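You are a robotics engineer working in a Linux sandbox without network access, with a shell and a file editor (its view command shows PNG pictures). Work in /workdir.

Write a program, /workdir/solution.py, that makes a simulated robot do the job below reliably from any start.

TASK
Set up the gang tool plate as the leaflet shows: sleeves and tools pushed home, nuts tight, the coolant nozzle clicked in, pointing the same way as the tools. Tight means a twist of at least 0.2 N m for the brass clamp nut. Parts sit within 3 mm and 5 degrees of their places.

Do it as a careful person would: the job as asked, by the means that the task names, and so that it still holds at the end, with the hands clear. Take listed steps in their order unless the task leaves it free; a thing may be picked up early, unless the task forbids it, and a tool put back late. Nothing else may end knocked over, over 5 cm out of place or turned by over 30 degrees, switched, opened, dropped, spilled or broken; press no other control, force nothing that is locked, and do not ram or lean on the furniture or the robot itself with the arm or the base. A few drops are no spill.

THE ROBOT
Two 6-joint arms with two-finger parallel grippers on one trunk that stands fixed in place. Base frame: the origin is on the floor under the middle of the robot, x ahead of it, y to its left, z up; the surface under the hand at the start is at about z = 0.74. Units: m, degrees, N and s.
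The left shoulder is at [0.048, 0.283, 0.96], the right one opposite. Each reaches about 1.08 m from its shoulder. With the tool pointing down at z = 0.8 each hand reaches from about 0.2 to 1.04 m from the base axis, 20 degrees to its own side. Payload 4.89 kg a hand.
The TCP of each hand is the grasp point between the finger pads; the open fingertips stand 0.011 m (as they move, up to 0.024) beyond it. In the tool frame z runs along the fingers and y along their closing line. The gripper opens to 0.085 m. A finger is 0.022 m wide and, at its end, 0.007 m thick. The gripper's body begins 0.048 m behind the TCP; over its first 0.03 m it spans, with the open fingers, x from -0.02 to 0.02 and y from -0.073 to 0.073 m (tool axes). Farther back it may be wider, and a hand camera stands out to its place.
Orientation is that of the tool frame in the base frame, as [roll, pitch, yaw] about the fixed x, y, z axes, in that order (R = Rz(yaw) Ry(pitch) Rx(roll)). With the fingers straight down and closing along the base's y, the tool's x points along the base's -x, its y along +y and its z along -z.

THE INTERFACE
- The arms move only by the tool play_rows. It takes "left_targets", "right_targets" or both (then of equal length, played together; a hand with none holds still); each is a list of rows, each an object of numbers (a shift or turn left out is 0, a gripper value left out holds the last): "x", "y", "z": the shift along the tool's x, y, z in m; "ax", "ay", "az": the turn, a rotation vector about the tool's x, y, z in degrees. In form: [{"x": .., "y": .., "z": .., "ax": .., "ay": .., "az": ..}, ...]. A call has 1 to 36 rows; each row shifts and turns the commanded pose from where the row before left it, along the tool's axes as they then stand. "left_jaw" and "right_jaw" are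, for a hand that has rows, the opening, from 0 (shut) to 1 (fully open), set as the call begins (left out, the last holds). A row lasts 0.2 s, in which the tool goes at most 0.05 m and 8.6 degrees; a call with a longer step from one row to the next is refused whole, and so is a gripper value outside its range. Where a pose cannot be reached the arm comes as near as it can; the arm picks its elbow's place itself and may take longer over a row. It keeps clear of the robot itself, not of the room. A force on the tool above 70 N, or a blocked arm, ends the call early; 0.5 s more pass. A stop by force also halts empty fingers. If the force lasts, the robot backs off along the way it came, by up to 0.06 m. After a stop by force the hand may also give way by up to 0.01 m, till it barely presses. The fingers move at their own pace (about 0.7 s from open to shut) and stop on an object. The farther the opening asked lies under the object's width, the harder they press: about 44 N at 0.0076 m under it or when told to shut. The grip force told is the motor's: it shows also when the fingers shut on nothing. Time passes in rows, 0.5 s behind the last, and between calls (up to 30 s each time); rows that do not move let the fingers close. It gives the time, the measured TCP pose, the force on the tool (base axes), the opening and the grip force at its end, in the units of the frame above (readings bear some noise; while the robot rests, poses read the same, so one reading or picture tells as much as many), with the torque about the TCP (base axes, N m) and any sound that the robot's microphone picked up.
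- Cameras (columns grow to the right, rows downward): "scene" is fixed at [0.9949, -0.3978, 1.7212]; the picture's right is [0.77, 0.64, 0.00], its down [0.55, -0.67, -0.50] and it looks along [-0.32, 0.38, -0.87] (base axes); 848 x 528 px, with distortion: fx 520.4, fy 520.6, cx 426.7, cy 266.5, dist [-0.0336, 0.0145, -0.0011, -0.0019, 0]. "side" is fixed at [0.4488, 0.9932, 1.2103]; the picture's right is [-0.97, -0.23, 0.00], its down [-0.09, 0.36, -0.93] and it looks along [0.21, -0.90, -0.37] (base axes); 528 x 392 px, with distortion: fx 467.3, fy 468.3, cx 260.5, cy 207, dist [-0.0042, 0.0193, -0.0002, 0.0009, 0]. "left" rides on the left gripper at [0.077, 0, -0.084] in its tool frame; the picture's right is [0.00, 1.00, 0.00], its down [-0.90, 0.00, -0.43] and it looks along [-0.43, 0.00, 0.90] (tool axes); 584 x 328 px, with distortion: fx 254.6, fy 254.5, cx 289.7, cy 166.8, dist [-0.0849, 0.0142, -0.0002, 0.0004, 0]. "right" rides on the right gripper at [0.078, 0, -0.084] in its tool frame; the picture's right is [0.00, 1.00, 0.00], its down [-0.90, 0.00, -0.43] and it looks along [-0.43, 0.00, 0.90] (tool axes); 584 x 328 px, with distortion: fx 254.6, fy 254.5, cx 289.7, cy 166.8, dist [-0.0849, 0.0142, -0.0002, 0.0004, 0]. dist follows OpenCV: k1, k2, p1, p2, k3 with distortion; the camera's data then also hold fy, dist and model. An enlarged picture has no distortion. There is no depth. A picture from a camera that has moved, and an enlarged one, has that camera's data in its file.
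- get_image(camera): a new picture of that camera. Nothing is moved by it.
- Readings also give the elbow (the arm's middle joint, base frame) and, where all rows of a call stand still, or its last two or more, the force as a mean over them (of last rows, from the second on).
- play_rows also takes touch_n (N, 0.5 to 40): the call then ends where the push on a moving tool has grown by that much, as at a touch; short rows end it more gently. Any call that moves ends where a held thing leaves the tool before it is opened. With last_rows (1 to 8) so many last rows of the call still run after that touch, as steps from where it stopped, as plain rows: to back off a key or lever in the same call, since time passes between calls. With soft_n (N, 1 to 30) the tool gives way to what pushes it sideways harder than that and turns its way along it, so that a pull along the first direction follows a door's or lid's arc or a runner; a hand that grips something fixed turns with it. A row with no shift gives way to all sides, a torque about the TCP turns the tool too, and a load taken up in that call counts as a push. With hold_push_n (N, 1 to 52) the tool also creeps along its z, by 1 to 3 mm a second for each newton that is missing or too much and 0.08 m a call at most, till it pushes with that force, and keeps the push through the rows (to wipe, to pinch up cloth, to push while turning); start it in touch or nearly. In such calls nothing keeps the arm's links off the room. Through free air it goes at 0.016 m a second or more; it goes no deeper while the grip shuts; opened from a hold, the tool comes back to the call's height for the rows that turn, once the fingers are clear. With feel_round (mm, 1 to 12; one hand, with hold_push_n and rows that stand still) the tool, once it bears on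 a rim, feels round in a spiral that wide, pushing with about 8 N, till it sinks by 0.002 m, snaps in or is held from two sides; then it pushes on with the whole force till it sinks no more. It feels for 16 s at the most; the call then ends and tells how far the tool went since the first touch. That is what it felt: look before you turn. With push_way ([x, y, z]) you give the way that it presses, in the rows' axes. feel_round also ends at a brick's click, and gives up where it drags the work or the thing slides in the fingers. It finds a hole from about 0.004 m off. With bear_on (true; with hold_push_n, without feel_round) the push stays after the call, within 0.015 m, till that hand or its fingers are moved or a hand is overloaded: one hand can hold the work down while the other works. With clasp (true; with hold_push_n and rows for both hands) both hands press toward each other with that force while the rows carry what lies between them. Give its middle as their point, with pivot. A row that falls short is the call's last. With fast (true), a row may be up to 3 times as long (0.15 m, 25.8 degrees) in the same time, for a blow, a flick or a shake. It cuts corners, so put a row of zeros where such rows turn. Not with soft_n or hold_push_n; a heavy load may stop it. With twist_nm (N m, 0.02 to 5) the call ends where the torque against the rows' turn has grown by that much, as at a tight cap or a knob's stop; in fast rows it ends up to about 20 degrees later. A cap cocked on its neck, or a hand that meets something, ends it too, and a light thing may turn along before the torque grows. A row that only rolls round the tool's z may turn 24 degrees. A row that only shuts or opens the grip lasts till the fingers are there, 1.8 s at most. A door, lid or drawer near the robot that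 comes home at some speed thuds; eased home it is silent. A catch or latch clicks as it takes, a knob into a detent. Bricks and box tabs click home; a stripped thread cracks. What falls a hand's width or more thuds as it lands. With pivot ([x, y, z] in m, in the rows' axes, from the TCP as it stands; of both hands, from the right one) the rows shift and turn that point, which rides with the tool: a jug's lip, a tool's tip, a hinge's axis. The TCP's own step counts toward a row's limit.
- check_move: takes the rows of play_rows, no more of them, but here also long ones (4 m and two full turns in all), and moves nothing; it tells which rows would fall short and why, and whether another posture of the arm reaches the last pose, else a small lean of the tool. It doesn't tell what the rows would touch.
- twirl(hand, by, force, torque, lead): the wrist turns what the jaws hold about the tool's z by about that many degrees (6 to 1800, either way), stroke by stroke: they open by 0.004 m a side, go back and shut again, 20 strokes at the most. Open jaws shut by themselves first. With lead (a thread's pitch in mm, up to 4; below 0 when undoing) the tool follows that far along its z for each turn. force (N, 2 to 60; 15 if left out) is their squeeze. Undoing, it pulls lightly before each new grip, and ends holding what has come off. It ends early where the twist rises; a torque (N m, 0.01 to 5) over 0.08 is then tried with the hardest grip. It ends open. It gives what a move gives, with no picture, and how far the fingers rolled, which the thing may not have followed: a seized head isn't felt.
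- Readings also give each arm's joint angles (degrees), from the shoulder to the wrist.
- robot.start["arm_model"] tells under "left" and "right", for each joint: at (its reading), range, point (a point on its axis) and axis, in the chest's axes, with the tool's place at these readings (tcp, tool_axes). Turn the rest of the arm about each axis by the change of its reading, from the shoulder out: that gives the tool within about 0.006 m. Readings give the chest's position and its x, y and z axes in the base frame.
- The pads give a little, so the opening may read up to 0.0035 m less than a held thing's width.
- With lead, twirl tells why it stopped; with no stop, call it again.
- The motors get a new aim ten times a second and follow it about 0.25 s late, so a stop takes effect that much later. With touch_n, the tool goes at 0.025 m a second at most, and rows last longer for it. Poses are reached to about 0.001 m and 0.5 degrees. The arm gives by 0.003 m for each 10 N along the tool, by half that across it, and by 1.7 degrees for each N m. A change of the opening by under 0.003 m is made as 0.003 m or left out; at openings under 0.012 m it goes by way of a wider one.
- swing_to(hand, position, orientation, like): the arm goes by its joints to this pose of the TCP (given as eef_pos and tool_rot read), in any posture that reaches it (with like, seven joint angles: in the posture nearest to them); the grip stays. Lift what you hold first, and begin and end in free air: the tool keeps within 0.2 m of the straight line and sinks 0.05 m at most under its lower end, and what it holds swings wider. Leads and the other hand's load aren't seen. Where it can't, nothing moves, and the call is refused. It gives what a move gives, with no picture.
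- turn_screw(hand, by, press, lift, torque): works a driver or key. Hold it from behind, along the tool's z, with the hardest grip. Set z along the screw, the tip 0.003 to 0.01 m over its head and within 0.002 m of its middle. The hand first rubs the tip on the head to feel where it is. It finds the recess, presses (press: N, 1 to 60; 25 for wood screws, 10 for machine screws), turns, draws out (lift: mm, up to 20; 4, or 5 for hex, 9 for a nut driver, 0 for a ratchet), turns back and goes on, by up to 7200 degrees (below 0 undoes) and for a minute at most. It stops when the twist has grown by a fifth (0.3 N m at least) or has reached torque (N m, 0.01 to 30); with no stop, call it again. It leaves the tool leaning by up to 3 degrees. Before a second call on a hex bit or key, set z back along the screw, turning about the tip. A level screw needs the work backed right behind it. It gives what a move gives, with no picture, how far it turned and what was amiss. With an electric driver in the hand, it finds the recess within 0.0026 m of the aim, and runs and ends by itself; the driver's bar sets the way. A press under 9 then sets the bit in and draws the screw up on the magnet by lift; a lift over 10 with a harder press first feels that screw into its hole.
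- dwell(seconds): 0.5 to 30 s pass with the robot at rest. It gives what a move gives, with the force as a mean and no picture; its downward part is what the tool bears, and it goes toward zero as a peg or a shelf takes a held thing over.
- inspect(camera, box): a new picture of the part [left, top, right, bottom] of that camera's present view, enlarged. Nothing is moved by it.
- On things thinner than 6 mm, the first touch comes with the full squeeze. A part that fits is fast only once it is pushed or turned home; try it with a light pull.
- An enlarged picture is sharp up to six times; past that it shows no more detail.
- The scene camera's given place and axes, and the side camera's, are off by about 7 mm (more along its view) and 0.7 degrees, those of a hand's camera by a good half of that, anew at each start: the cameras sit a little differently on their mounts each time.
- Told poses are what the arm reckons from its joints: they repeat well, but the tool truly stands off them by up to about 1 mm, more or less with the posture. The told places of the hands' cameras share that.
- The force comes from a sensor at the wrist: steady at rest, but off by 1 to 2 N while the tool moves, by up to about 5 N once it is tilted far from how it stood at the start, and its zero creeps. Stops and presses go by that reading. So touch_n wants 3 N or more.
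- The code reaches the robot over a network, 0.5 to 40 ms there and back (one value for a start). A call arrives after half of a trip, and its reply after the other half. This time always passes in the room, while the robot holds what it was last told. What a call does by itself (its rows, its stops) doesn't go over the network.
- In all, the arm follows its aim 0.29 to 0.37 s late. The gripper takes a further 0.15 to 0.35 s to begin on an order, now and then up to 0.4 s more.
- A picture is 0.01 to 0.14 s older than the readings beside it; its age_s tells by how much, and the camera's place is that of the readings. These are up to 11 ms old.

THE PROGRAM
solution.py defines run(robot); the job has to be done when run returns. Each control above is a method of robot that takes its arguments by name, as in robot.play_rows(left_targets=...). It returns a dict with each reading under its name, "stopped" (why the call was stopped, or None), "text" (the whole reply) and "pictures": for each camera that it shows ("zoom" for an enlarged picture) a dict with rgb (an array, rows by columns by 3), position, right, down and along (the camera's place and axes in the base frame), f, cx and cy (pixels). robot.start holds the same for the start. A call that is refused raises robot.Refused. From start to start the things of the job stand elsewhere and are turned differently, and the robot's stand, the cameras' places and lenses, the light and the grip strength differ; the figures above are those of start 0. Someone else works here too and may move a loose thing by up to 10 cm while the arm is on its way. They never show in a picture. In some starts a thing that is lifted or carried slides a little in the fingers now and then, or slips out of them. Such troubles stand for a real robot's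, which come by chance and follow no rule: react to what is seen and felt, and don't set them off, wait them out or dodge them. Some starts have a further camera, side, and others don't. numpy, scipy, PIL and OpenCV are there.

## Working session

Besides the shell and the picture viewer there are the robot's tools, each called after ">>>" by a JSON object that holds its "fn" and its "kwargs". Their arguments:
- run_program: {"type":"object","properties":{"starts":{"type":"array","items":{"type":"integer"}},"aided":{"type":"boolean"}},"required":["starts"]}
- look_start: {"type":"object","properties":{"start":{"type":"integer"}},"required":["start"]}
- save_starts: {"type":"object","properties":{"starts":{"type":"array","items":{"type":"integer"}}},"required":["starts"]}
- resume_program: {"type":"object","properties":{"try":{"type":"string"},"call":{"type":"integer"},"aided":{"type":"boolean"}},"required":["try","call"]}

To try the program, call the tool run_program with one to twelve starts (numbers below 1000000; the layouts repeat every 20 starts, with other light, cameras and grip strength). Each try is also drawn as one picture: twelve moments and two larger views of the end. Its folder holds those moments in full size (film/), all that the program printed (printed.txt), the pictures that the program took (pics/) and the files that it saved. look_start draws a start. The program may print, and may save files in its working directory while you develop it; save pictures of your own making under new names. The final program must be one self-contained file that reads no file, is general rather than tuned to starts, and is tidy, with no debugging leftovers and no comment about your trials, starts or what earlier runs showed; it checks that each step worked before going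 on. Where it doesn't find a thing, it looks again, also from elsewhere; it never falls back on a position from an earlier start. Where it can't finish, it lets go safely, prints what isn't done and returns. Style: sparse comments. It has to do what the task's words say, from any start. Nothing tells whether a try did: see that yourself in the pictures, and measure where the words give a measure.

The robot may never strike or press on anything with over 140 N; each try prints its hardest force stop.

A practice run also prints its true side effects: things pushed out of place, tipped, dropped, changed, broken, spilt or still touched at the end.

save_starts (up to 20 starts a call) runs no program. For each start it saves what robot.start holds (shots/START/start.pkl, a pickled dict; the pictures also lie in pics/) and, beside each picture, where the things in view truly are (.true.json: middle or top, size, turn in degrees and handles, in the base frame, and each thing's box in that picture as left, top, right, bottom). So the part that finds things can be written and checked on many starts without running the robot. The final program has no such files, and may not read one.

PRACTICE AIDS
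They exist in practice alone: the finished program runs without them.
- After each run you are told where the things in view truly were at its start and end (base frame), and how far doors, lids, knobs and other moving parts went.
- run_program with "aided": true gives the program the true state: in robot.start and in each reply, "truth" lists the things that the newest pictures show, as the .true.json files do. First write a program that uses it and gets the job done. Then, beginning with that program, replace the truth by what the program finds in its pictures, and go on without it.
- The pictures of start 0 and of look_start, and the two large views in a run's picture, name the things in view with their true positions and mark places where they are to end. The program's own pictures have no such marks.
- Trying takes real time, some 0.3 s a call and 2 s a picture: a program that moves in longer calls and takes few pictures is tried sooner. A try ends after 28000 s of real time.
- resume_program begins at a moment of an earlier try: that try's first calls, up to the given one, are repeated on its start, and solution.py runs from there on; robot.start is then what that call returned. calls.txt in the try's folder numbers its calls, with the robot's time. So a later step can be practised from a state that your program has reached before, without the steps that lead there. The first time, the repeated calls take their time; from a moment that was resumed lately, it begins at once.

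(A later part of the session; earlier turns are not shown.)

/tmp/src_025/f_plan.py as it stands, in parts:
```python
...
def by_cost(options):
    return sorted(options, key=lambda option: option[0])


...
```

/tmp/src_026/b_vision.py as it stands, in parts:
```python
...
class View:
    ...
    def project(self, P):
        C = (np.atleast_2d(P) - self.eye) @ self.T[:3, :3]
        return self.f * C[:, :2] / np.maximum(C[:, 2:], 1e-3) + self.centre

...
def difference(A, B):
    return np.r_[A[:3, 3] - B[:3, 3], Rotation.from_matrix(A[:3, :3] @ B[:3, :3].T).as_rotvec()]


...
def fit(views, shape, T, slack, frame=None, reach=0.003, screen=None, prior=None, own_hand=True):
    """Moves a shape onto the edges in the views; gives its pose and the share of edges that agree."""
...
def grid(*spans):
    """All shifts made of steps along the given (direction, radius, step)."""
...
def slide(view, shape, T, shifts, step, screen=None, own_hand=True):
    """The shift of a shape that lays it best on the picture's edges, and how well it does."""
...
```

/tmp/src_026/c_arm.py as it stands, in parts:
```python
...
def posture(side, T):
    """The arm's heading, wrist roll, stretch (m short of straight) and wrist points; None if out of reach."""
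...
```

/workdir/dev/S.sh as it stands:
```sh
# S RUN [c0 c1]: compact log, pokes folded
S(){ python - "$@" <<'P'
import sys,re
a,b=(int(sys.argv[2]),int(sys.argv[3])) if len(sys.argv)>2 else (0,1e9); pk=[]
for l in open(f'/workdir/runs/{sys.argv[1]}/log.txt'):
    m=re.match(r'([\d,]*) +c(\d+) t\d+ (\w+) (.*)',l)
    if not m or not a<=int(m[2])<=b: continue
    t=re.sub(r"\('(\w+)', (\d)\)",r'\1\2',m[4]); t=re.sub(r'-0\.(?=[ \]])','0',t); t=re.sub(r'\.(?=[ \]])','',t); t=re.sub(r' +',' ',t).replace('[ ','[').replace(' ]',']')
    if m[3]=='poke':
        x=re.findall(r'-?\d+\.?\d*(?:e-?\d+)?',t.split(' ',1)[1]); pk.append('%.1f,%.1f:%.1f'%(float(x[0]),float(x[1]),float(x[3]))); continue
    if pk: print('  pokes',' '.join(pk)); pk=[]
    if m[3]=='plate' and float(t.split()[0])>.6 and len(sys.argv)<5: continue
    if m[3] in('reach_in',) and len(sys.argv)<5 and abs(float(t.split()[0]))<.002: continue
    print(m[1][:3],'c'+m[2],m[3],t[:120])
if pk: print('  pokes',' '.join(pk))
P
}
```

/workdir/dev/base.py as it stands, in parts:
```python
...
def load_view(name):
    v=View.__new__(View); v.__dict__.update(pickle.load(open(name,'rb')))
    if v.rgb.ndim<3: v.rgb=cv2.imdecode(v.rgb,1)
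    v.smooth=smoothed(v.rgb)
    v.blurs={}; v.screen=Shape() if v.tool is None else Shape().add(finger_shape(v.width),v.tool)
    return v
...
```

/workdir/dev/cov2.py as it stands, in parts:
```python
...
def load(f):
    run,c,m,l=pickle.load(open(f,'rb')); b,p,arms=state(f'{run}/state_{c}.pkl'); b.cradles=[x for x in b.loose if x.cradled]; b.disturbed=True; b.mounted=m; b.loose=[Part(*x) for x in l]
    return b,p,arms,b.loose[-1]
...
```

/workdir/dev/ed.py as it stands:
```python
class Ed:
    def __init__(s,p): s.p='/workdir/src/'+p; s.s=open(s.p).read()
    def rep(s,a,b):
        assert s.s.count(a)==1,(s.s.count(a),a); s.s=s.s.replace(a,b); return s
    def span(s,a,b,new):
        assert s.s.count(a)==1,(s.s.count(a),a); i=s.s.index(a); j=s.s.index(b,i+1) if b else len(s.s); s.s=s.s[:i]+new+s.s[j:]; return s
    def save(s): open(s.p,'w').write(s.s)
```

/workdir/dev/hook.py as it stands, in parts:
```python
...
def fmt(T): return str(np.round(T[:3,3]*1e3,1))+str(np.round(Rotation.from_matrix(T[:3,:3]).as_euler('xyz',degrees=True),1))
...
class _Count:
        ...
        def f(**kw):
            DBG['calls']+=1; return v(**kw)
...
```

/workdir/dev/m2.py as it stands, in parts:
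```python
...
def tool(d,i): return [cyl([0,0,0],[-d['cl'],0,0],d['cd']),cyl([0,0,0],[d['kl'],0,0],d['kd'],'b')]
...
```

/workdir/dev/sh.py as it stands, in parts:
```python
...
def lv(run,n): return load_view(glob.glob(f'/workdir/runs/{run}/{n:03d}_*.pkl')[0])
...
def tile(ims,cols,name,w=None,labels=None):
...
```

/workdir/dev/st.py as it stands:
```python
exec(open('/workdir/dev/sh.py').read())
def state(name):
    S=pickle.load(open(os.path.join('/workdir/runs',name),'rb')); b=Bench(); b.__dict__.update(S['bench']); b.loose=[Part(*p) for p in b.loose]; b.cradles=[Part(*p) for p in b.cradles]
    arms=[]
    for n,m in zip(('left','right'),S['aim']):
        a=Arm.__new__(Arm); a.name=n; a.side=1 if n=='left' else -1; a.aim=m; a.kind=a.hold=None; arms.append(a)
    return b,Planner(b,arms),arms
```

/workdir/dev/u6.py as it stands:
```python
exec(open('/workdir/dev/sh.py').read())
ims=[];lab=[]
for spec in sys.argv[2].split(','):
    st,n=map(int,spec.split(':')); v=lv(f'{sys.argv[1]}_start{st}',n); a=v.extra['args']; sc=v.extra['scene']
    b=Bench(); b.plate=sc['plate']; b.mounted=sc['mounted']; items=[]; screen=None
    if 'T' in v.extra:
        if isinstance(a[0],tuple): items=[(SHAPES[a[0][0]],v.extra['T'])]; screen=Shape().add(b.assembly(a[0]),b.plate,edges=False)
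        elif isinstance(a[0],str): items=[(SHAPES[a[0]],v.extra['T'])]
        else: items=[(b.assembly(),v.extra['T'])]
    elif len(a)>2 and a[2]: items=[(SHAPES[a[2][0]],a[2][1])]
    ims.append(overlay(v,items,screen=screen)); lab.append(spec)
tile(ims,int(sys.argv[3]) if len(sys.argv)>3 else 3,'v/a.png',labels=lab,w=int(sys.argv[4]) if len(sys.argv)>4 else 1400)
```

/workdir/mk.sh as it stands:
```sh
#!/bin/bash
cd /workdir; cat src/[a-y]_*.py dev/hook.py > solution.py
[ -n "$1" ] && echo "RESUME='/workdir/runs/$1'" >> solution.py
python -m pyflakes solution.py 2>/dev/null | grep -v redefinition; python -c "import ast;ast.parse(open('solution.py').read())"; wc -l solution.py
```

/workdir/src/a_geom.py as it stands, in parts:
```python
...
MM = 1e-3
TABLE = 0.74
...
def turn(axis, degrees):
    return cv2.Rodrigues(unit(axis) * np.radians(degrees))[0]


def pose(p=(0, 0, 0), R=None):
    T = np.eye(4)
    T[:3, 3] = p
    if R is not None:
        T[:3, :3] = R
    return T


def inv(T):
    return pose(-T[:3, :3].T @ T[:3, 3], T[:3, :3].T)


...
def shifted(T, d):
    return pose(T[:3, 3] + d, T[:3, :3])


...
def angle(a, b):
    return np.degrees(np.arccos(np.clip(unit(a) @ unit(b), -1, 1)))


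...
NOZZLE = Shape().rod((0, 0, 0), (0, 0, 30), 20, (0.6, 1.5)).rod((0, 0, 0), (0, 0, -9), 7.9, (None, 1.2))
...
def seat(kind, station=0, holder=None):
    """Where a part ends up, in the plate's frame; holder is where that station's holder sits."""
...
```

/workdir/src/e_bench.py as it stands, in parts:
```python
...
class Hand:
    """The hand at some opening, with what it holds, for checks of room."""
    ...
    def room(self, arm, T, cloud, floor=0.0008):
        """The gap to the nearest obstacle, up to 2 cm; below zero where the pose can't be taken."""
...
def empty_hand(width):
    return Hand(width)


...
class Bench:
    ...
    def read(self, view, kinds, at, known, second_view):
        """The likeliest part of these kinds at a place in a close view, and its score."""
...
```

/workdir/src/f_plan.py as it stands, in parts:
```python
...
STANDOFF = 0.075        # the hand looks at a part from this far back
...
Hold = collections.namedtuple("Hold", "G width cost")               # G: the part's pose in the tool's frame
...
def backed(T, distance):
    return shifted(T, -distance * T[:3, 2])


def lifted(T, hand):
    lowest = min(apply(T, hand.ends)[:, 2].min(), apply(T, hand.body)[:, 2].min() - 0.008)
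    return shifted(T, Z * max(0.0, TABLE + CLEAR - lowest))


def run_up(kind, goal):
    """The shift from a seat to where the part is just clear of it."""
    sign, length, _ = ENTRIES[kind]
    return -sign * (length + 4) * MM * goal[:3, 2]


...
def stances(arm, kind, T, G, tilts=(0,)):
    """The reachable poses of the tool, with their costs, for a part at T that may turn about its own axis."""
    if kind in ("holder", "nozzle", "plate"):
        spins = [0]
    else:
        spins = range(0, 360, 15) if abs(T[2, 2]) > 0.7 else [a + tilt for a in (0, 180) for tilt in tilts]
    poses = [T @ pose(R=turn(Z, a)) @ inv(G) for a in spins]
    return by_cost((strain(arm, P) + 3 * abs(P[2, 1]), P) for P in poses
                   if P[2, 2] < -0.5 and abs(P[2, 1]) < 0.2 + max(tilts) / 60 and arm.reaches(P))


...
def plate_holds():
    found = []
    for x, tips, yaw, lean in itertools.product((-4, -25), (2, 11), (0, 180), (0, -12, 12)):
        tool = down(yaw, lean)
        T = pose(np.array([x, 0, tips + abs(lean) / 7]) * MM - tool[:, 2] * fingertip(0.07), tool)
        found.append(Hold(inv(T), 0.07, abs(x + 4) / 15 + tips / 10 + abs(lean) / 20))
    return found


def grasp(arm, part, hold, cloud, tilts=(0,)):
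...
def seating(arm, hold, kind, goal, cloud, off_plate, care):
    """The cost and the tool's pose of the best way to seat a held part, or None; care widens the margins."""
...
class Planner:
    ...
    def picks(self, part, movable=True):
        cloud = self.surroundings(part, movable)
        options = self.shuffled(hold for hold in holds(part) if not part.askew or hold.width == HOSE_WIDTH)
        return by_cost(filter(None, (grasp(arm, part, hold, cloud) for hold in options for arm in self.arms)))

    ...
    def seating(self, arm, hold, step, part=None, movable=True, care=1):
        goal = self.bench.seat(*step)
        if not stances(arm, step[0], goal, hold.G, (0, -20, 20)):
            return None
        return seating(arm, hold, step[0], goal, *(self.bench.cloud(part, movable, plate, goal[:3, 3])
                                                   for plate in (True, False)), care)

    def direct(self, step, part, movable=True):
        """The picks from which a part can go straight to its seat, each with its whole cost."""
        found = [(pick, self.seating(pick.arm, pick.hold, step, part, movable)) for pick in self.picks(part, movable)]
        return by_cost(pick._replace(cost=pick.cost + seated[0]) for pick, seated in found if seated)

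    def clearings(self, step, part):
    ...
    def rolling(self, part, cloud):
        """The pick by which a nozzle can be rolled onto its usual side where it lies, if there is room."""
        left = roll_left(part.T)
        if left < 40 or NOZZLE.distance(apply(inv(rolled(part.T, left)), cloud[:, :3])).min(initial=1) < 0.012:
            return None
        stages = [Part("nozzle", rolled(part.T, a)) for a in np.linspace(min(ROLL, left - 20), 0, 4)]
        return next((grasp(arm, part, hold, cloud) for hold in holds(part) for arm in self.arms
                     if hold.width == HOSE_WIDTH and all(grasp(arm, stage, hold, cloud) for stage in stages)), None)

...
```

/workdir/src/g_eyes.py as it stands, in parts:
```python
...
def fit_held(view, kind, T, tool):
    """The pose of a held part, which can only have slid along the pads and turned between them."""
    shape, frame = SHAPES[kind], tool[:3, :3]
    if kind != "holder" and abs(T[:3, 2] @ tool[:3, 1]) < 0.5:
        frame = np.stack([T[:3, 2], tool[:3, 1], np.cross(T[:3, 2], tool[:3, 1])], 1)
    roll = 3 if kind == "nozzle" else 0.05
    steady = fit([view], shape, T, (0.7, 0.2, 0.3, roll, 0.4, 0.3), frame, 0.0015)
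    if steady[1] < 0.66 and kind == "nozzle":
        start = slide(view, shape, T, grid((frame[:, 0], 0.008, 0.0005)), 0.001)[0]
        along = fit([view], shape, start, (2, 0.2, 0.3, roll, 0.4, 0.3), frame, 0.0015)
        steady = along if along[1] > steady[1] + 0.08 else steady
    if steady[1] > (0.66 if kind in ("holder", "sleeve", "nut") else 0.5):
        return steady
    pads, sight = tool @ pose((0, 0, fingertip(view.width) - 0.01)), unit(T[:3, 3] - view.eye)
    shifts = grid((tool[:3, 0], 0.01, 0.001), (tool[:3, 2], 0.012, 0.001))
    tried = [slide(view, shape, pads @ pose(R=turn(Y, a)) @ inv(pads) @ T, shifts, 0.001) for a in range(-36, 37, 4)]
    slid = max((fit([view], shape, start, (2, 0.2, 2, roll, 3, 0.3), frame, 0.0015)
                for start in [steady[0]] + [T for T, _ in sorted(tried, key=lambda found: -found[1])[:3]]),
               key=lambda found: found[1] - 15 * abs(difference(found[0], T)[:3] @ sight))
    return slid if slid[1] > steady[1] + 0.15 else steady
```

```bash
cd /workdir; . dev/S.sh; for s in 0 57; do echo == $s; S 027_start$s | sed -n '/survey/,$p' | grep -v "push\|glance" | cut -c1-150; done
```

```text
== 0
018 c59 survey {} [760.5 12.2 740][0 0 70.1] [897 132.8 740][0 0 0.2] [959.4 -799.4 740][0 0 2.3]
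 c59 detour nozzle left [630 423.4 767.1][-180 -15 -155.1] [534.4 449.7 767.1][-179.9 -14.9 -54.4]
030 c62 identify ['nozzle'] [0.614 0.403 0.749] nozzle[629.8 340.9 750][-90.8 8.4 19.5]0.74 0.82
031 c66 near nozzle 0.865 [0.1 0.1 0][0.3 -0.4 0]
 c72 closed nozzle 0.0122 [0.6 0 0.2][0 0 0]
 c80 moved nozzle0 a part has been laid somewhere else
 c80 detour roll left [528.4 458.1 762.7][180 -58 -54.3]
032 c83 identify ['nozzle'] [0.557 0.438 0.749] nozzle[617.2 456.6 750][-89.6 7.9 115.2]0.74 0.851
033 c87 near nozzle 0.758 [0 -0.1 0][0.2 0 0.1]
 c92 closed nozzle 0.0115 [0 0 -0.6][0 0.2 0]
 c93 rolled None 0.0115 [-0.3 -2.4 -1.4]
 c96 moved nozzle0 a part has been laid somewhere else
 c96 detour holder left [501.8 363.5 771.1][-180 0 134.9] [495 425 771][-179.9 0.1 -150]
034 c99 identify ['holder'] [0.502 0.363 0.76] holder[501.2 363.5 740.1][-0.1 0 134.7]0.74 0.969
035 c103 near holder 0.956 [0 -0.3 0.1][-0.1 0.1 0]
 c110 closed holder 0.04 [0.5 0 0.2][0 0 0]
 c113 trouble nozzle0 the holder has slipped out of the fingers
037 c120 identify ['holder'] [0.502 0.315 0.755] holder[506.1 338.9 760.1][-90.3 0.1 164.2]0.74 0.853
039 c122 measure nozzle0 0.252 0 [0 0 3][5.7 -0.8 14.4]
 c122 detour holder left [775.1 274.5 771][-180 7 -149.5] [693.9 174.3 771][179.8 7 -150]
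040 c124 identify ['holder'] [0.776 0.275 0.76] holder[776.1 275.7 740.3][-0.1 -0.1 30.6]0.74 0.931
041 c128 near holder 0.943 [-0.1 0.2 0.1][0.1 -0.1 0]
 c133 closed holder 0.04 [0 0 0.2][0 0.2 0]
042 c137 held holder 0.837 [0 -0.3 0.1][0 -0.1 -0.1]
 c142 moved nozzle0 a part has been laid somewhere else
044 c144 measure nozzle0 0.246 0 [0 0 3][5.7 -0.9 14.2]
 c144 pick nozzle0 left 2.66
045 c147 identify ['nozzle'] [0.577 0.392 0.749] nozzle[632 416.5 750][90.7 8.1 -77.2]0.74 0.936
 c148 moved nozzle0 the nozzle lies differently
047 c152 measure nozzle0 0.241 0 [0 0 4][5.6 -1 14.2]
 c152 detour nozzle left [615.4 412.8 767.1][180 0 -167.3] [575 435.7 767.3][-179.9 -0.7 180]
048 c154 identify ['nozzle'] [0.571 0.396 0.748] nozzle[633.2 416.3 750][91.5 8.1 -77.2]0.74 0.924
049 c158 near nozzle 0.855 [-0.1 -0.2 0][-0.5 0.5 0]
 c163 reach_in 0.00634 stopped in row 4 (left hand): the force on the tool changed by as much as was asked; the commanded pose now lies
 c163 trouble nozzle0 the fingers met something on their way in
051 c169 measure nozzle0 0.249 0 [0 0 3][5.7 -1 14.2]
 c169 detour nozzle right [604.5 409.7 765.1][180 -45 12.6] [534.4 442.8 765.5][-179.6 -44.1 89.8]
052 c172 identify ['nozzle'] [0.572 0.395 0.748] nozzle[633.2 416.6 750][91.2 7.8 -77.3]0.74 0.929
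053 c176 near nozzle 0.832 [0.1 -0.1 0][0 0.1 0.3]
 c182 closed nozzle 0.0194 [0.3 0 0.6][0 0 0]
 c184 trouble nozzle0 no clear way for the right hand
055 c192 measure nozzle0 0.189 0 [0 0 2][-1.6 -9.7 14]
056 c196 identify ['nozzle', 'blue'] [0.527 0.424 0.755] nozzle[588.3 444.7 750][90.5 8 -77.3]0.74 0.927
057 c219 survey {} [760.5 12.1 740][0 0 70.3] [897.3 128.8 740][0 0 0.2] [959.7 -799.4 740][0 0 2.3]
 c219 detour nozzle left [571.7 441 767.2][180 0 -167.4] [574.9 435.7 767.3][180 -0.5 180]
069 c222 identify ['nozzle'] [0.527 0.424 0.748] nozzle[588.8 444.9 750][91.4 8.1 -77.3]0.74 0.911
070 c226 near nozzle 0.807 [-0.3 0.2 0][-0.2 0 0.1]
 c233 closed nozzle 0.0194 [0.2 0 0][0 0.3 0]
071 c237 held nozzle 0.829 [-0.1 -0.1 0.1][1.7 0 -0.1]
 c242 moved nozzle0 a part has been laid somewhere else
073 c244 measure nozzle0 0.25 0 [0 0 4][5.7 -0.8 14.2]
 c244 pick nozzle0 left 1.52
074 c246 identify ['nozzle'] [0.528 0.429 0.749] nozzle[592.7 435.4 750][89.2 7.9 -90.4]0.74 0.886
075 c250 near nozzle 0.832 [0.1 0 0][0.3 0.1 -0.1]
 c254 closed nozzle 0.0194 [0 0 -0.1][0 -0.1 0]
 c256 trouble nozzle0 the nozzle can't be seated as it is held
076 c258 held nozzle 0.778 [-0.5 -0.1 0][-0.5 0 0.4]
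077 c288 survey {} [759.8 12.1 740][0 0 70] [897.2 132.6 740][0 0 0.3] [961.2 -794 740][0 0 -0.1]
== 57
018 c59 survey {} [711.6 -37.1 740][0 0 -91.2] [848.9 -83.6 740][0 0 0.6] [839.5 -834 740][0 0 -3]
 c59 detour nozzle left [808.6 325 767.2][-180 0 163.5] [775.6 281.3 767.3][179.8 0.6 60]
030 c62 identify ['nozzle'] [0.856 0.318 0.748] nozzle[793.9 329.6 750][90.2 8.1 74]0.74 0.913
031 c66 near nozzle 0.884 [0.5 -0.2 0][0 -0.1 0]
 c73 closed nozzle 0.0198 [0.5 0 0.4][0 0.3 0]
032 c77 held nozzle 0.863 [-0.3 0 -0.1][0 0 0.1]
 c82 moved nozzle0 a part has been laid somewhere else
 c82 pick nozzle0 right 1.61
033 c85 identify ['nozzle'] [0.758 0.237 0.749] nozzle[784.6 294.5 750][88.9 7.5 -29.8]0.74 0.747
034 c89 near nozzle 0.84 [0.1 -0.1 0][-0.4 0.1 -0.5]
 c96 closed nozzle 0.0198 [-0.1 0 1.1][0 -0.3 0]
 c98 trouble nozzle0 the nozzle can't be seated as it is held
035 c100 held nozzle 0.81 [0.2 0 0][-0.2 0 0.1]
037 c107 measure nozzle0 0.25 0 [0 0 0][0.8 0.6 13]
 c107 pick nozzle0 right 2.55
039 c112 identify ['nozzle'] [0.758 0.237 0.749] nozzle[787.3 297.2 750][90 8 -30.2]0.74 0.879
040 c116 near nozzle 0.655 [-0.7 -1.1 0][-1.3 -0.2 -0.1]
 c121 closed nozzle 0.0198 [-0.5 0 -0.2][0 -0.3 0]
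 c123 trouble nozzle0 the nozzle can't be seated as it is held
041 c125 held nozzle 0.749 [0.7 0.1 -0.1][0 0 0]
042 c156 survey {} [710.9 -37.1 740][0 0 -91] [848.7 -83.5 740][0 0 0.6] [834.4 -844.7 740][0 0 -1.5]
055 c158 measure nozzle0 0.215 0 [0 0 0][4.1 1 18.7]
 c158 pick nozzle0 right 2.4
057 c163 identify ['nozzle'] [0.758 0.237 0.749] nozzle[786.6 296.7 750][90 8 -30.2]0.74 0.881
058 c167 near nozzle 0.829 [-0.9 -1.5 0][-1.4 0.2 0.2]
 c174 closed nozzle 0.0198 [-0.1 0 0.1][0 -0.3 0]
 c176 trouble nozzle0 the nozzle can't be seated as it is held
059 c178 held nozzle 0.75 [0 0.1 -0.1][0.2 0 -0.1]
061 c185 measure nozzle0 0.254 0 [0 0 3.9][2.4 1.4 14.9]
 c185 pick nozzle0 right 2.76
063 c190 identify ['nozzle'] [0.758 0.237 0.749] nozzle[786.9 296.4 750][90 8 -30.4]0.74 0.889
064 c194 near nozzle 0.848 [-1.2 -1.1 0][-1.4 0 0.4]
 c199 closed nozzle 0.0198 [0 0 0.1][0 0.1 0]
065 c203 held nozzle 0.82 [-4.4 0.1 2.8][0.6 -5.4 -0.4]
 c203 trouble nozzle0 the nozzle can't be seated as it is held
067 c205 held nozzle 0.747 [0.6 0 0][0.2 -0.1 -0.2]
069 c212 measure nozzle0 0.235 0 [0 0 0][4.2 0.9 18.5]
 c212 pick nozzle0 right 3.21
070 c214 identify ['nozzle'] [0.478 -0.271 0.749] nozzle[539.1 -265 750][89.1 7.7 -90.3]0.74 0.746
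071 c218 near nozzle 0.831 [0 -0.2 0][-0.1 0.3 -0.5]
 c222 closed nozzle 0.0198 [0.5 0 1.1][0 0.1 0]
072 c226 held nozzle 0.613 [0 0.1 0][-0.5 0 0.4]
  pokes 0.3,0.7:1.1 0.4,0.9:3.6 0.2,0.8:5.1
075 c247 measure nozzle0 0.843 0.788 [0.1 0.2 -0.8][1.1 0.2 0.6]
077 c249 measure nozzle0 0.858 0.781 [0 0.2 -0.3][1.2 0 0.9]
```

```bash
cd /workdir && for s in 60 20 17 37 56 62 78 79; do echo == $s; grep -E " (trouble|moved|recovery|gone) " runs/027_start$s/log.txt | grep -v "laid somewhere" | cut -c1-110;  grep " measure " runs/027_start$s/log.txt | tail -1; done; export OMP_NUM_THREADS=1; cat > /tmp/t1.py <<'EOF'
exec(open('/workdir/dev/st.py').read())
for name in ('027_start57/state_98.pkl','027_start57/state_123.pkl','027_start0/state_256.pkl'):
    b,pl,arms=state(name); S=pickle.load(open('/workdir/runs/'+name,'rb'))
    for arm,l in zip(arms,S['load']):
        if l[0]:
            hold=Hold(*l[1]); goal=b.seat('nozzle',0); P=goal@inv(hold.G); print(name,arm.name,fmt(P),'P22',P[2,2],'P21',P[2,1],posture(arm.side,P))
EOF
python /tmp/t1.py; python dev/u6.py 027 0:48,0:49 2 1200
```

```text
== 60
    c100 t127 moved ('nozzle', 0) the nozzle lies differently
042 c139 t191 measure ('nozzle', 0) 0.877 0.778 [0.4 0.1 0.4][ 0.7 -1.1  1.5]
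== 20
    c180 t263 moved ('nozzle', 0) the nozzle lies differently
    c187 t292 moved ('nozzle', 0) the nozzle lies differently
080 c268 t440 measure ('nozzle', 0) 0.883 0.761 [ 0.4  0.1 -0.4][ 0.9 -1.1  1.2]
== 17
    c98 t121 trouble ('nozzle', 0) the nozzle can't be seated as it is held
    c120 t156 trouble ('nozzle', 0) the nozzle can't be seated as it is held
    c170 t227 trouble ('nozzle', 0) the nozzle can't be seated as it is held
068 c212 t298 measure ('nozzle', 0) 0.911 0.811 [ 0.1 -0.1 -0.6][ 1.4 -0.2 -0. ]
== 37
    c100 t135 trouble ('nozzle', 0) the nozzle can't be seated as it is held
049 c154 t239 measure ('nozzle', 0) 0.908 0.788 [-0.  -0.  -0.6][-0.2 -0.3 -1.2]
== 56
    c73 t84 moved ('nozzle', 0) the plate has been moved to where there is room
042 c128 t181 measure ('nozzle', 0) 0.951 0.799 [-0.1 -0.1 -0.9][ 0.  -0.6  0.7]
== 62
038 c94 t125 measure ('nozzle', 0) 0.938 0.774 [0.2 0.1 1.4][-1.  -0.9 -0. ]
== 78
    c103 t141 trouble ('nozzle', 0) the nozzle can't be seated as it is held
054 c173 t258 measure ('nozzle', 0) 0.58 0.787 [ 0.1  0.1 -0. ][-0.4 -0.2 -0.7]
== 79
040 c118 t154 measure ('nozzle', 0) 0.847 0.809 [ 0.2 -0.1 -0.3][ 0.1 -0.2  0.5]
027_start57/state_98.pkl right [ 722.9 -189.5  782.2][180.  -60.3  96.8] P22 -0.49570544639546155 P21 2.094981172028214e-12 (np.float64(-9.413294687791712), np.float64(-59.53900131771251), np.float64(0.23147060237194683), array([[ 0.7479765 , -0.39822875,  0.90212569],
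       [ 0.65939962, -0.38354382,  0.94615398],
       [ 0.63748327, -0.51573941,  0.94615398]]))
027_start57/state_123.pkl right [ 723.6 -187.6  781.9][180.  -60.3  96.8] P22 -0.4958711038717896 P21 2.094981172028214e-12 (np.float64(-9.238850150927126), np.float64(-59.87521437727547), np.float64(0.2310156784395061), array([[ 0.74855499, -0.39623961,  0.90193669],
       [ 0.65971988, -0.38178964,  0.94552018],
       [ 0.63820611, -0.51405134,  0.94552018]]))
027_start0/state_256.pkl left [797.5 159.8 781.5][-180.   -60.1 -101.8] P22 -0.49841000226351034 P21 -3.1419311596891926e-12 (np.float64(5.840977353580909), np.float64(57.429613746893004), np.float64(0.13454472313234944), array([[0.84044009, 0.36513884, 0.90215551],
       [0.75245797, 0.35613837, 0.94882603],
       [0.73882108, 0.48944266, 0.94882603]]))
```

View /workdir/v/a.png

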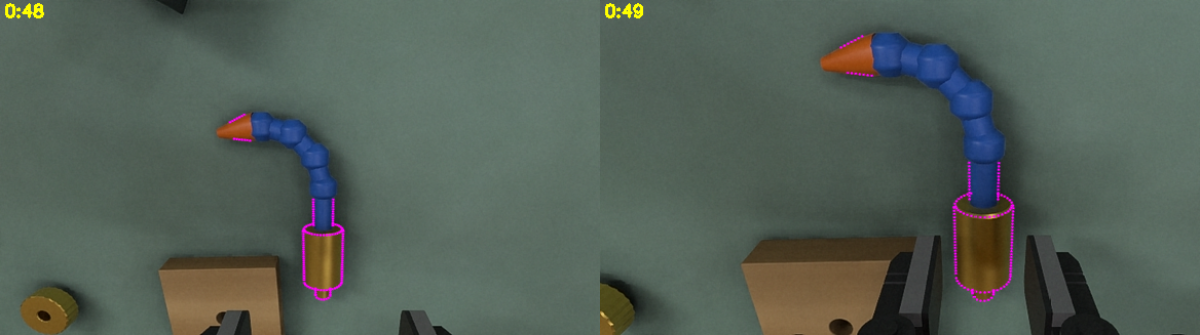

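```bash
cd /workdir && export OMP_NUM_THREADS=1; cat > /tmp/t1.py <<'EOF'
exec(open('/workdir/dev/st.py').read())
ims=[]
for st,n in (('state_152',30),('state_152',32),('state_152',45),('state_152',48)):
    b,pl,arms=state(f'027_start0/{st}.pkl'); v=lv('027_start0',n); im=v.rgb.copy()
    P=b.fixed[(np.linalg.norm(b.fixed[:,:2]-(0.64,0.39),axis=1)<0.15)&(b.fixed[:,2]<TABLE+0.015),:3]
    for u in v.project(P): cv2.circle(im,tuple(np.round(u).astype(int).tolist()),2,(255,0,255),-1)
    ims.append(im)
tile(ims,2,'v/a.png',w=1200)
EOF
python /tmp/t1.py
```

```text
(no output)
```

View /workdir/v/a.png

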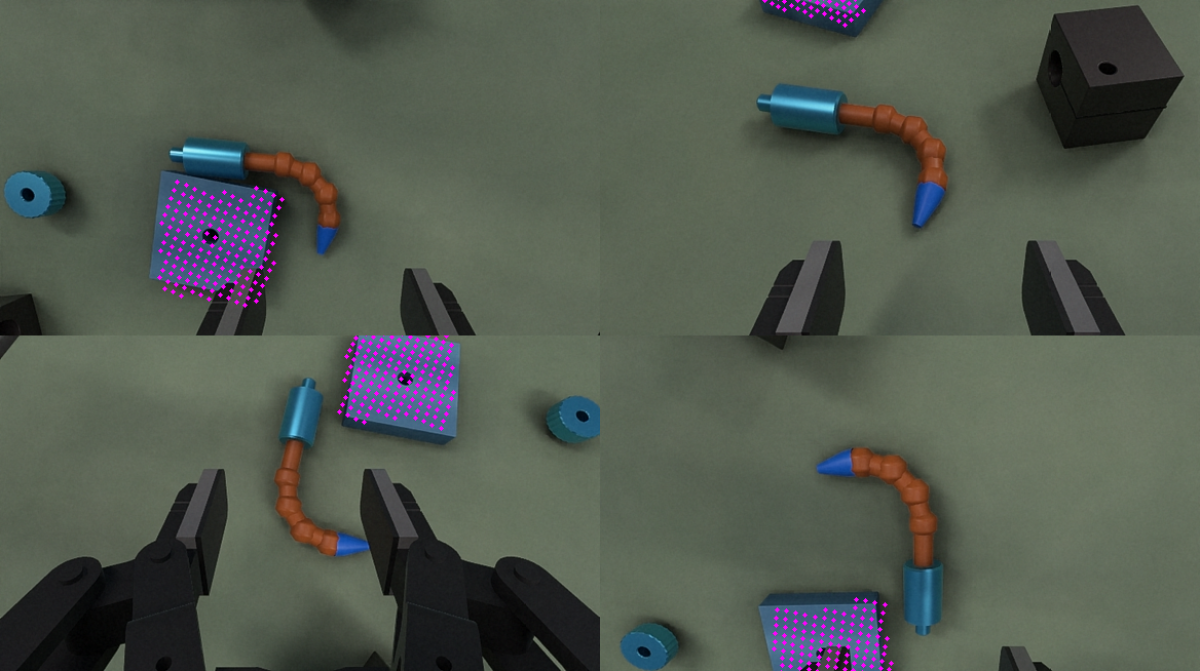

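```bash
cd /workdir && export OMP_NUM_THREADS=1; cat > /tmp/t1.py <<'EOF'
exec(open('/workdir/dev/st.py').read())
import re
for run in sorted(glob.glob('/workdir/runs/02[4567]_*')):
    if not os.path.exists(run+'/log.txt'): continue
    out=[]
    for l in open(run+'/log.txt'):
        if ' held nozzle' in l:
            v=lv(run[14:],int(l[:3])); out.append('|%.0f(%.2f)'%(angle(v.tool[:3,2],-Z),v.extra['args'][1]))
        elif " poke ('nozzle" in l: out.append('p')
        elif ' push nozzle' in l and l.strip().endswith('True') and out[-1]!='C': out.append('C')
        elif " trouble ('nozzle" in l: out.append('T')
    print(run[14:],''.join(out))
EOF
python /tmp/t1.py
```

```text
024_start39 
025_start41 
025_start42 |45(0.80)pppC
025_start43 |45(0.83)pppC
025_start46 |46(0.92)pppC
025_start48 |0(0.87)|38(0.80)pppC
025_start50 |8(0.82)|38(0.70)pppC
025_start52 |45(0.90)pppC
025_start53 |15(0.89)|38(0.74)pppC
025_start54 |45(0.85)pppC
025_start55 |0(0.82)|45(0.69)pppC
025_start56 
025_start57 T|1(0.83)|1(0.87)|45(0.67)pppC
026_start41 |1(0.87)|45(0.89)T|34(0.89)|45(0.87)pppppppppppppppp|50(0.81)pppC
026_start56 |0(0.82)|32(0.66)pppCTC
026_start60 TTTTTTTTT
026_start62 |45(0.83)T|36(0.93)|45(0.74)ppppC
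026_start64 
026_start65 |45(0.66)pppC
026_start67 |15(0.92)|45(0.76)pppC
026_start69 
026_start71 |0(0.84)|45(0.66)pppC
026_start74 |45(0.82)pppC
026_start78 |0(0.75)|45(0.90)pppppppppppppppp|46(0.90)pppppppppppppppp|46(0.89)pppppppppppppppp|46(0.88)ppppppppppppppppT|45(0.89)|45(0.91)pppppppppppppppp|46(0.90)pppppppppppppppppC
026_start79 |0(0.78)|45(0.82)T|42(0.86)|45(0.71)pppC
027_start0 TTT|0(0.83)T|30(0.78)
027_start17 |0(0.91)T|30(0.76)T|30(0.81)T|30(0.75)|60(0.62)pppC
027_start20 |58(0.70)pppC
027_start37 |1(0.85)|60(0.70)T|30(0.80)|60(0.68)pppC
027_start56 |1(0.90)|33(0.72)pppC
027_start57 |1(0.86)T|30(0.81)T|30(0.75)T|30(0.75)|60(0.82)T|25(0.75)|60(0.61)pppC
027_start60 |38(0.83)pppC
027_start62 |45(0.82)pppC
027_start78 |0(0.82)|45(0.70)T|45(0.70)|7(0.82)|38(0.92)pppC
027_start79 |0(0.63)|38(0.83)pppppC
```

```bash
cd /workdir && export OMP_NUM_THREADS=1; . dev/S.sh; S 027_start78 88 106 | cut -c1-140; S 027_start37 92 103 | cut -c1-140; python dev/u6.py 027 78:35,78:36,37:35,57:65 2 1400
```

```text
036 c91 near nozzle 0.861 [0.1 -0.2 0][0 0 1]
 c97 closed nozzle 0.0197 [-0.1 0 0][0 -0.1 0]
037 c103 held nozzle 0.702 [-0.7 -0.1 -0.8][0 -0.1 0]
 c103 trouble nozzle0 the nozzle can't be seated as it is held
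039 c105 held nozzle 0.701 [-0.2 -0.2 -0.3][0 -0.1 0]
 c96 closed nozzle 0.02 [1.4 0 0.5][0 0.2 0]
036 c100 held nozzle 0.701 [-2.1 0 1.4][1.4 -0.2 -0.7]
 c100 trouble nozzle0 the nozzle can't be seated as it is held
038 c102 held nozzle 0.801 [0 0.1 0.3][1.7 -0.1 -0.8]
```

View /workdir/v/a.png

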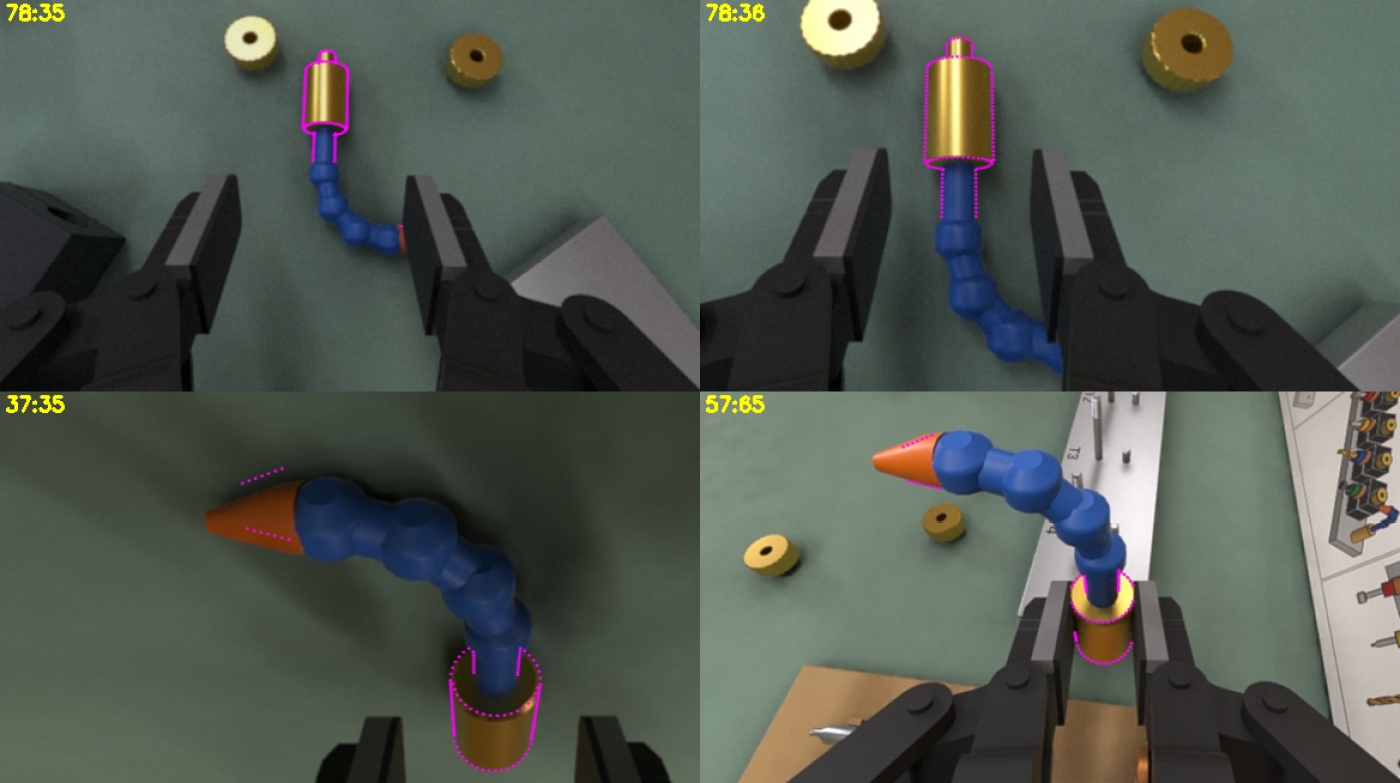

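```bash
cd /workdir && export OMP_NUM_THREADS=1; cat > /tmp/t1.py <<'EOF'
exec(open('/workdir/dev/st.py').read())
for name in ('027_start78/state_103.pkl','027_start37/state_100.pkl','026_start79','026_start62','026_start41'):
    if 'state' not in name:
        c=[l.split()[0][1:] for l in open(f'/workdir/runs/{name}/log.txt') if "nozzle can't be seated" in l]
        if not c: continue
        name+=f'/state_{c[0]}.pkl'
    b,pl,arms=state(name); S=pickle.load(open('/workdir/runs/'+name,'rb'))
    for arm,l in zip(arms,S['load']):
        if l[0]:
            hold=Hold(*l[1]); goal=b.seat('nozzle',0); T=goal@inv(hold.G); print(name,arm.name,fmt(T),'P22 %.3f'%T[2,2],posture(arm.side,T) and np.round(posture(arm.side,T)[:3],3))
            cloud,off=[b.cloud(None,True,p,goal[:3,3]) for p in (True,False)]
            loaded, released = Hand(hold.width, NOZZLE, hold.G), empty_hand(round(hold.width + 0.008, 3))
            before = shifted(T, run_up('nozzle', goal))
            checks = [(released, backed(T, d), cloud) for d in (STANDOFF, 0, 0.03)]
            checks += [(loaded, lifted(before, loaded), cloud), (loaded, before, cloud), (loaded, T, off)]
            print('  ',[(round(h.room(arm,at,p)*1e3,1), posture(arm.side,at) and round(posture(arm.side,at)[2]*1e3)) for h,at,p in checks])
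EOF
python /tmp/t1.py
```

```text
027_start78/state_103.pkl right [789.9 -76.6 784.1][179.9  44.8 -80.1] P22 -0.709 [ 3.101 99.647  0.148]
   [(np.float64(5.5), 145), (np.float64(-1.9), 148), (np.float64(0.5), 148), (np.float64(20.0), 143), (np.float64(3.1), 148), (np.float64(-1.9), 148)]
027_start37/state_100.pkl right [ 723.  -188.   783.3][179.8 -60.   95.3] P22 -0.500 [ -9.377 -62.587   0.24 ]
   [(np.float64(20.0), 227), (np.float64(2.4), 240), (np.float64(4.5), 236), (np.float64(20.0), 237), (np.float64(3.7), 240), (np.float64(2.4), 240)]
026_start79/state_761.pkl right [ 817.1 -220.2  787.1][179.7  48.6 -86.5] P22 -0.661 [ -8.632 108.389   0.156]
   [(np.float64(20.0), 146), (np.float64(-2.1), 156), (np.float64(15.3), 153), (np.float64(20.0), 150), (np.float64(3.7), 155), (np.float64(-2.1), 156)]
026_start62/state_810.pkl left [454.8  33.9 782.9][-179.9   54.1 -179.2] P22 -0.586 [-45.01   31.051   0.458]
   [(np.float64(9.1), 498), (-1000.0, 458), (np.float64(-1.8), 475), (np.float64(20.0), 473), (np.float64(3.7), 462), (-1000.0, 458)]
026_start41/state_766.pkl left [ 608.2 -136.2  784.4][-179.7   55.6 -142.8] P22 -0.566 [-50.212  85.069   0.147]
   [(np.float64(20.0), 139), (-1000.0, 147), (np.float64(20.0), 145), (np.float64(20.0), 148), (np.float64(3.7), 148), (-1000.0, 147)]
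```

```bash
cd /workdir && cat > /tmp/e5.py <<'EOF'
exec(open('/workdir/dev/ed.py').read())
Ed('f_plan.py').rep('if P[2, 2] < -0.5 and','if P[2, 2] < -0.45 and').rep('''        found = [(pick, self.seating(pick.arm, pick.hold, step, part, movable)) for pick in self.picks(part, movable)]
        return by_cost(pick._replace(cost=pick.cost + seated[0]) for pick, seated in found if seated)
''','''        found = []
        for pick in self.picks(part, movable):
            seated = self.seating(pick.arm, pick.hold, step, part, movable)
            if seated:
                cramped = not self.seating(pick.arm, pick.hold, step, part, movable, care=3)
                found.append(pick._replace(cost=pick.cost + seated[0] + 0.5 * cramped))
        return by_cost(found)
''').rep('''left)), cloud[:, :3])).min(initial=1) < 0.012:''','''left)), cloud[:, :3])).min(initial=1) < 0.02:''').save()
Ed('g_eyes.py').rep('''        start = slide(view, shape, T, grid((frame[:, 0], 0.008, 0.0005)), 0.001)[0]
        along = fit([view], shape, start, (2, 0.2, 0.3, roll, 0.4, 0.3), frame, 0.0015)
''','''        along = max((fit([view], shape, T @ pose(d * MM * Z, turn(Z, a)), (2, 0.2, 0.3, roll, 0.4, 0.3), frame, 0.0015)
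                     for d in np.arange(-6, 7, 1.5) for a in (-3, 0, 3)), key=lambda found: found[1])
''').save()
EOF
python /tmp/e5.py && ./mk.sh; export OMP_NUM_THREADS=1; cat > /tmp/t1.py <<'EOF'
exec(open('/workdir/dev/st.py').read())
for f in sorted(glob.glob('/workdir/runs/02[567]_*/*_held.pkl')):
    v=load_view(f); k,T=v.extra['scene']['held'][0]
    if k in('nozzle',):
        T2,s=fit_held(v,k,T,v.tool); d2=difference(inv(v.tool)@T2,inv(v.tool)@T); o=v.extra['args']
        if max(np.linalg.norm(d2[:3]),np.linalg.norm(o[2][:3]))>0.0012 or s<0.66: print(f[14:-9],'old %.2f'%o[1],(o[2][:3]*1e3).round(1),np.degrees(o[2][3:]).round(1),'-> %.2f'%s,(d2[:3]*1e3).round(1),np.degrees(d2[3:]).round(1))
EOF
python /tmp/t1.py
```

```text
2650 solution.py
026_start41/206 old 0.89 [ 3.3 -0.1 -0.8] [ 0.3 10.9  0.5] -> 0.80 [ 1.  -0.1  1. ] [-0.  0.  0.]
026_start41/213 old 0.87 [-0.2 -0.1  2.4] [0.2 5.4 0.3] -> 0.64 [-0. -0. -0.] [ 0.1 -0.1 -0. ]
026_start62/239 old 0.83 [ 3.5  0.  -3.9] [0.2 8.9 0.3] -> 0.76 [-0.6 -0.  -0.6] [-0.  0.  0.]
026_start62/241 old 0.93 [-3.2  0.1  2.6] [-0.1 -6.6 -0. ] -> 0.61 [-0.1 -0.   0.1] [ 0.   0.1 -0. ]
026_start78/199 old 0.90 [-2.1 -0.1  3.5] [0.1 0.3 0.4] -> 0.65 [-0.2 -0.  -0.2] [ 0.  -0.1 -0. ]
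026_start78/212 old 0.91 [-1.6 -0.1  3.9] [-0.   0.9 -0.1] -> 0.65 [ 0.2 -0.2  0.1] [-0.  -0.1  0. ]
026_start79/203 old 0.82 [-0.4  0.1  3.9] [-0.6  3.7 -0.8] -> 0.65 [0.9 0.  0.9] [-2.1  0.  -2.1]
027_start17/063 old 0.62 [ 0.4 -0.   0. ] [ 0.3 -0.  -0.2] -> 0.62 [ 0.4 -0.   0. ] [ 0.3 -0.  -0.2]
027_start20/075 old 0.70 [ 0.2 -0.  -1.2] [-0.2 -0.8  0.2] -> 0.66 [-2.  -0.2  1.3] [-2.6 -0.1  1.4]
027_start37/036 old 0.70 [-2.1 -0.   1.4] [ 1.4 -0.2 -0.7] -> 0.79 [-1.4 -0.   0.9] [ 2.6 -0.1 -1.4]
027_start37/044 old 0.68 [0.5 0.  0.3] [ 0.8 -0.1 -0.4] -> 0.66 [ 2.5 -0.  -1.4] [ 2.3 -0.2 -1.3]
027_start57/065 old 0.82 [-4.4  0.1  2.8] [ 0.6 -5.4 -0.4] -> 0.60 [-2.1  0.   1. ] [-3.9 -0.1  2.2]
027_start57/072 old 0.61 [0.  0.1 0. ] [-0.5 -0.   0.4] -> 0.73 [-1.   0.2  0.9] [-0.9 -0.1  0.7]
```

```bash
cd /workdir && cat > /tmp/e6.py <<'EOF'
exec(open('/workdir/dev/ed.py').read())
Ed('g_eyes.py').rep('''        along = max((fit([view], shape, T @ pose(d * MM * Z, turn(Z, a)), (2, 0.2, 0.3, roll, 0.4, 0.3), frame, 0.0015)
                     for d in np.arange(-6, 7, 1.5) for a in (-3, 0, 3)), key=lambda found: found[1])
''','''        start = slide(view, shape, T, grid((frame[:, 0], 0.008, 0.0005)), 0.001)[0]
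        along = fit([view], shape, start, (2, 0.2, 0.3, roll, 0.4, 0.3), frame, 0.0015)
''').save()
EOF
python /tmp/e6.py && ./mk.sh; export OMP_NUM_THREADS=1; (python dev/mock.py 17 1 0.003 0.01 2>&1 | tail -3) & (python dev/mock.py 9 2 0.003 0.01 2>&1 | tail -3); wait; rm -rf /tmp/src_028; cp -r src /tmp/src_028; tail -4 solution.py
```

```text
2650 solution.py
The gang tool plate is set up.
calls 807 t 1257.8000000000297 real 246 fail {'sle0': 1, 'sle1': 1, 'sle2': 0.3, 'sle3': 0.3, 'stage': 0.5, 'noz0': 1.9}
layout 17 on 17 {}
The gang tool plate is set up.
calls 867 t 2150.3999999999287 real 260 fail {'gre3': 2.3, 'stage': 1.0, 'nut0': 1, 'nut3': 0.3, 'noz0': 0.3}
layout 9 on 17 {'unreachable': 1}
    finally: print('calls',DBG['calls'],'t',job.rig.last['t'],'real',round(_time.time()-DBG['t0']),'fail',{(f'{k[0][:3]}{k[1]}' if isinstance(k,tuple) and len(k)==2 else 'stage' if isinstance(k,tuple) else 'arm'):round(v,1) for k,v in job.failures.items() if v})
RESUME=ONLY=None
LIMIT=9000
MAXFAIL=12
```

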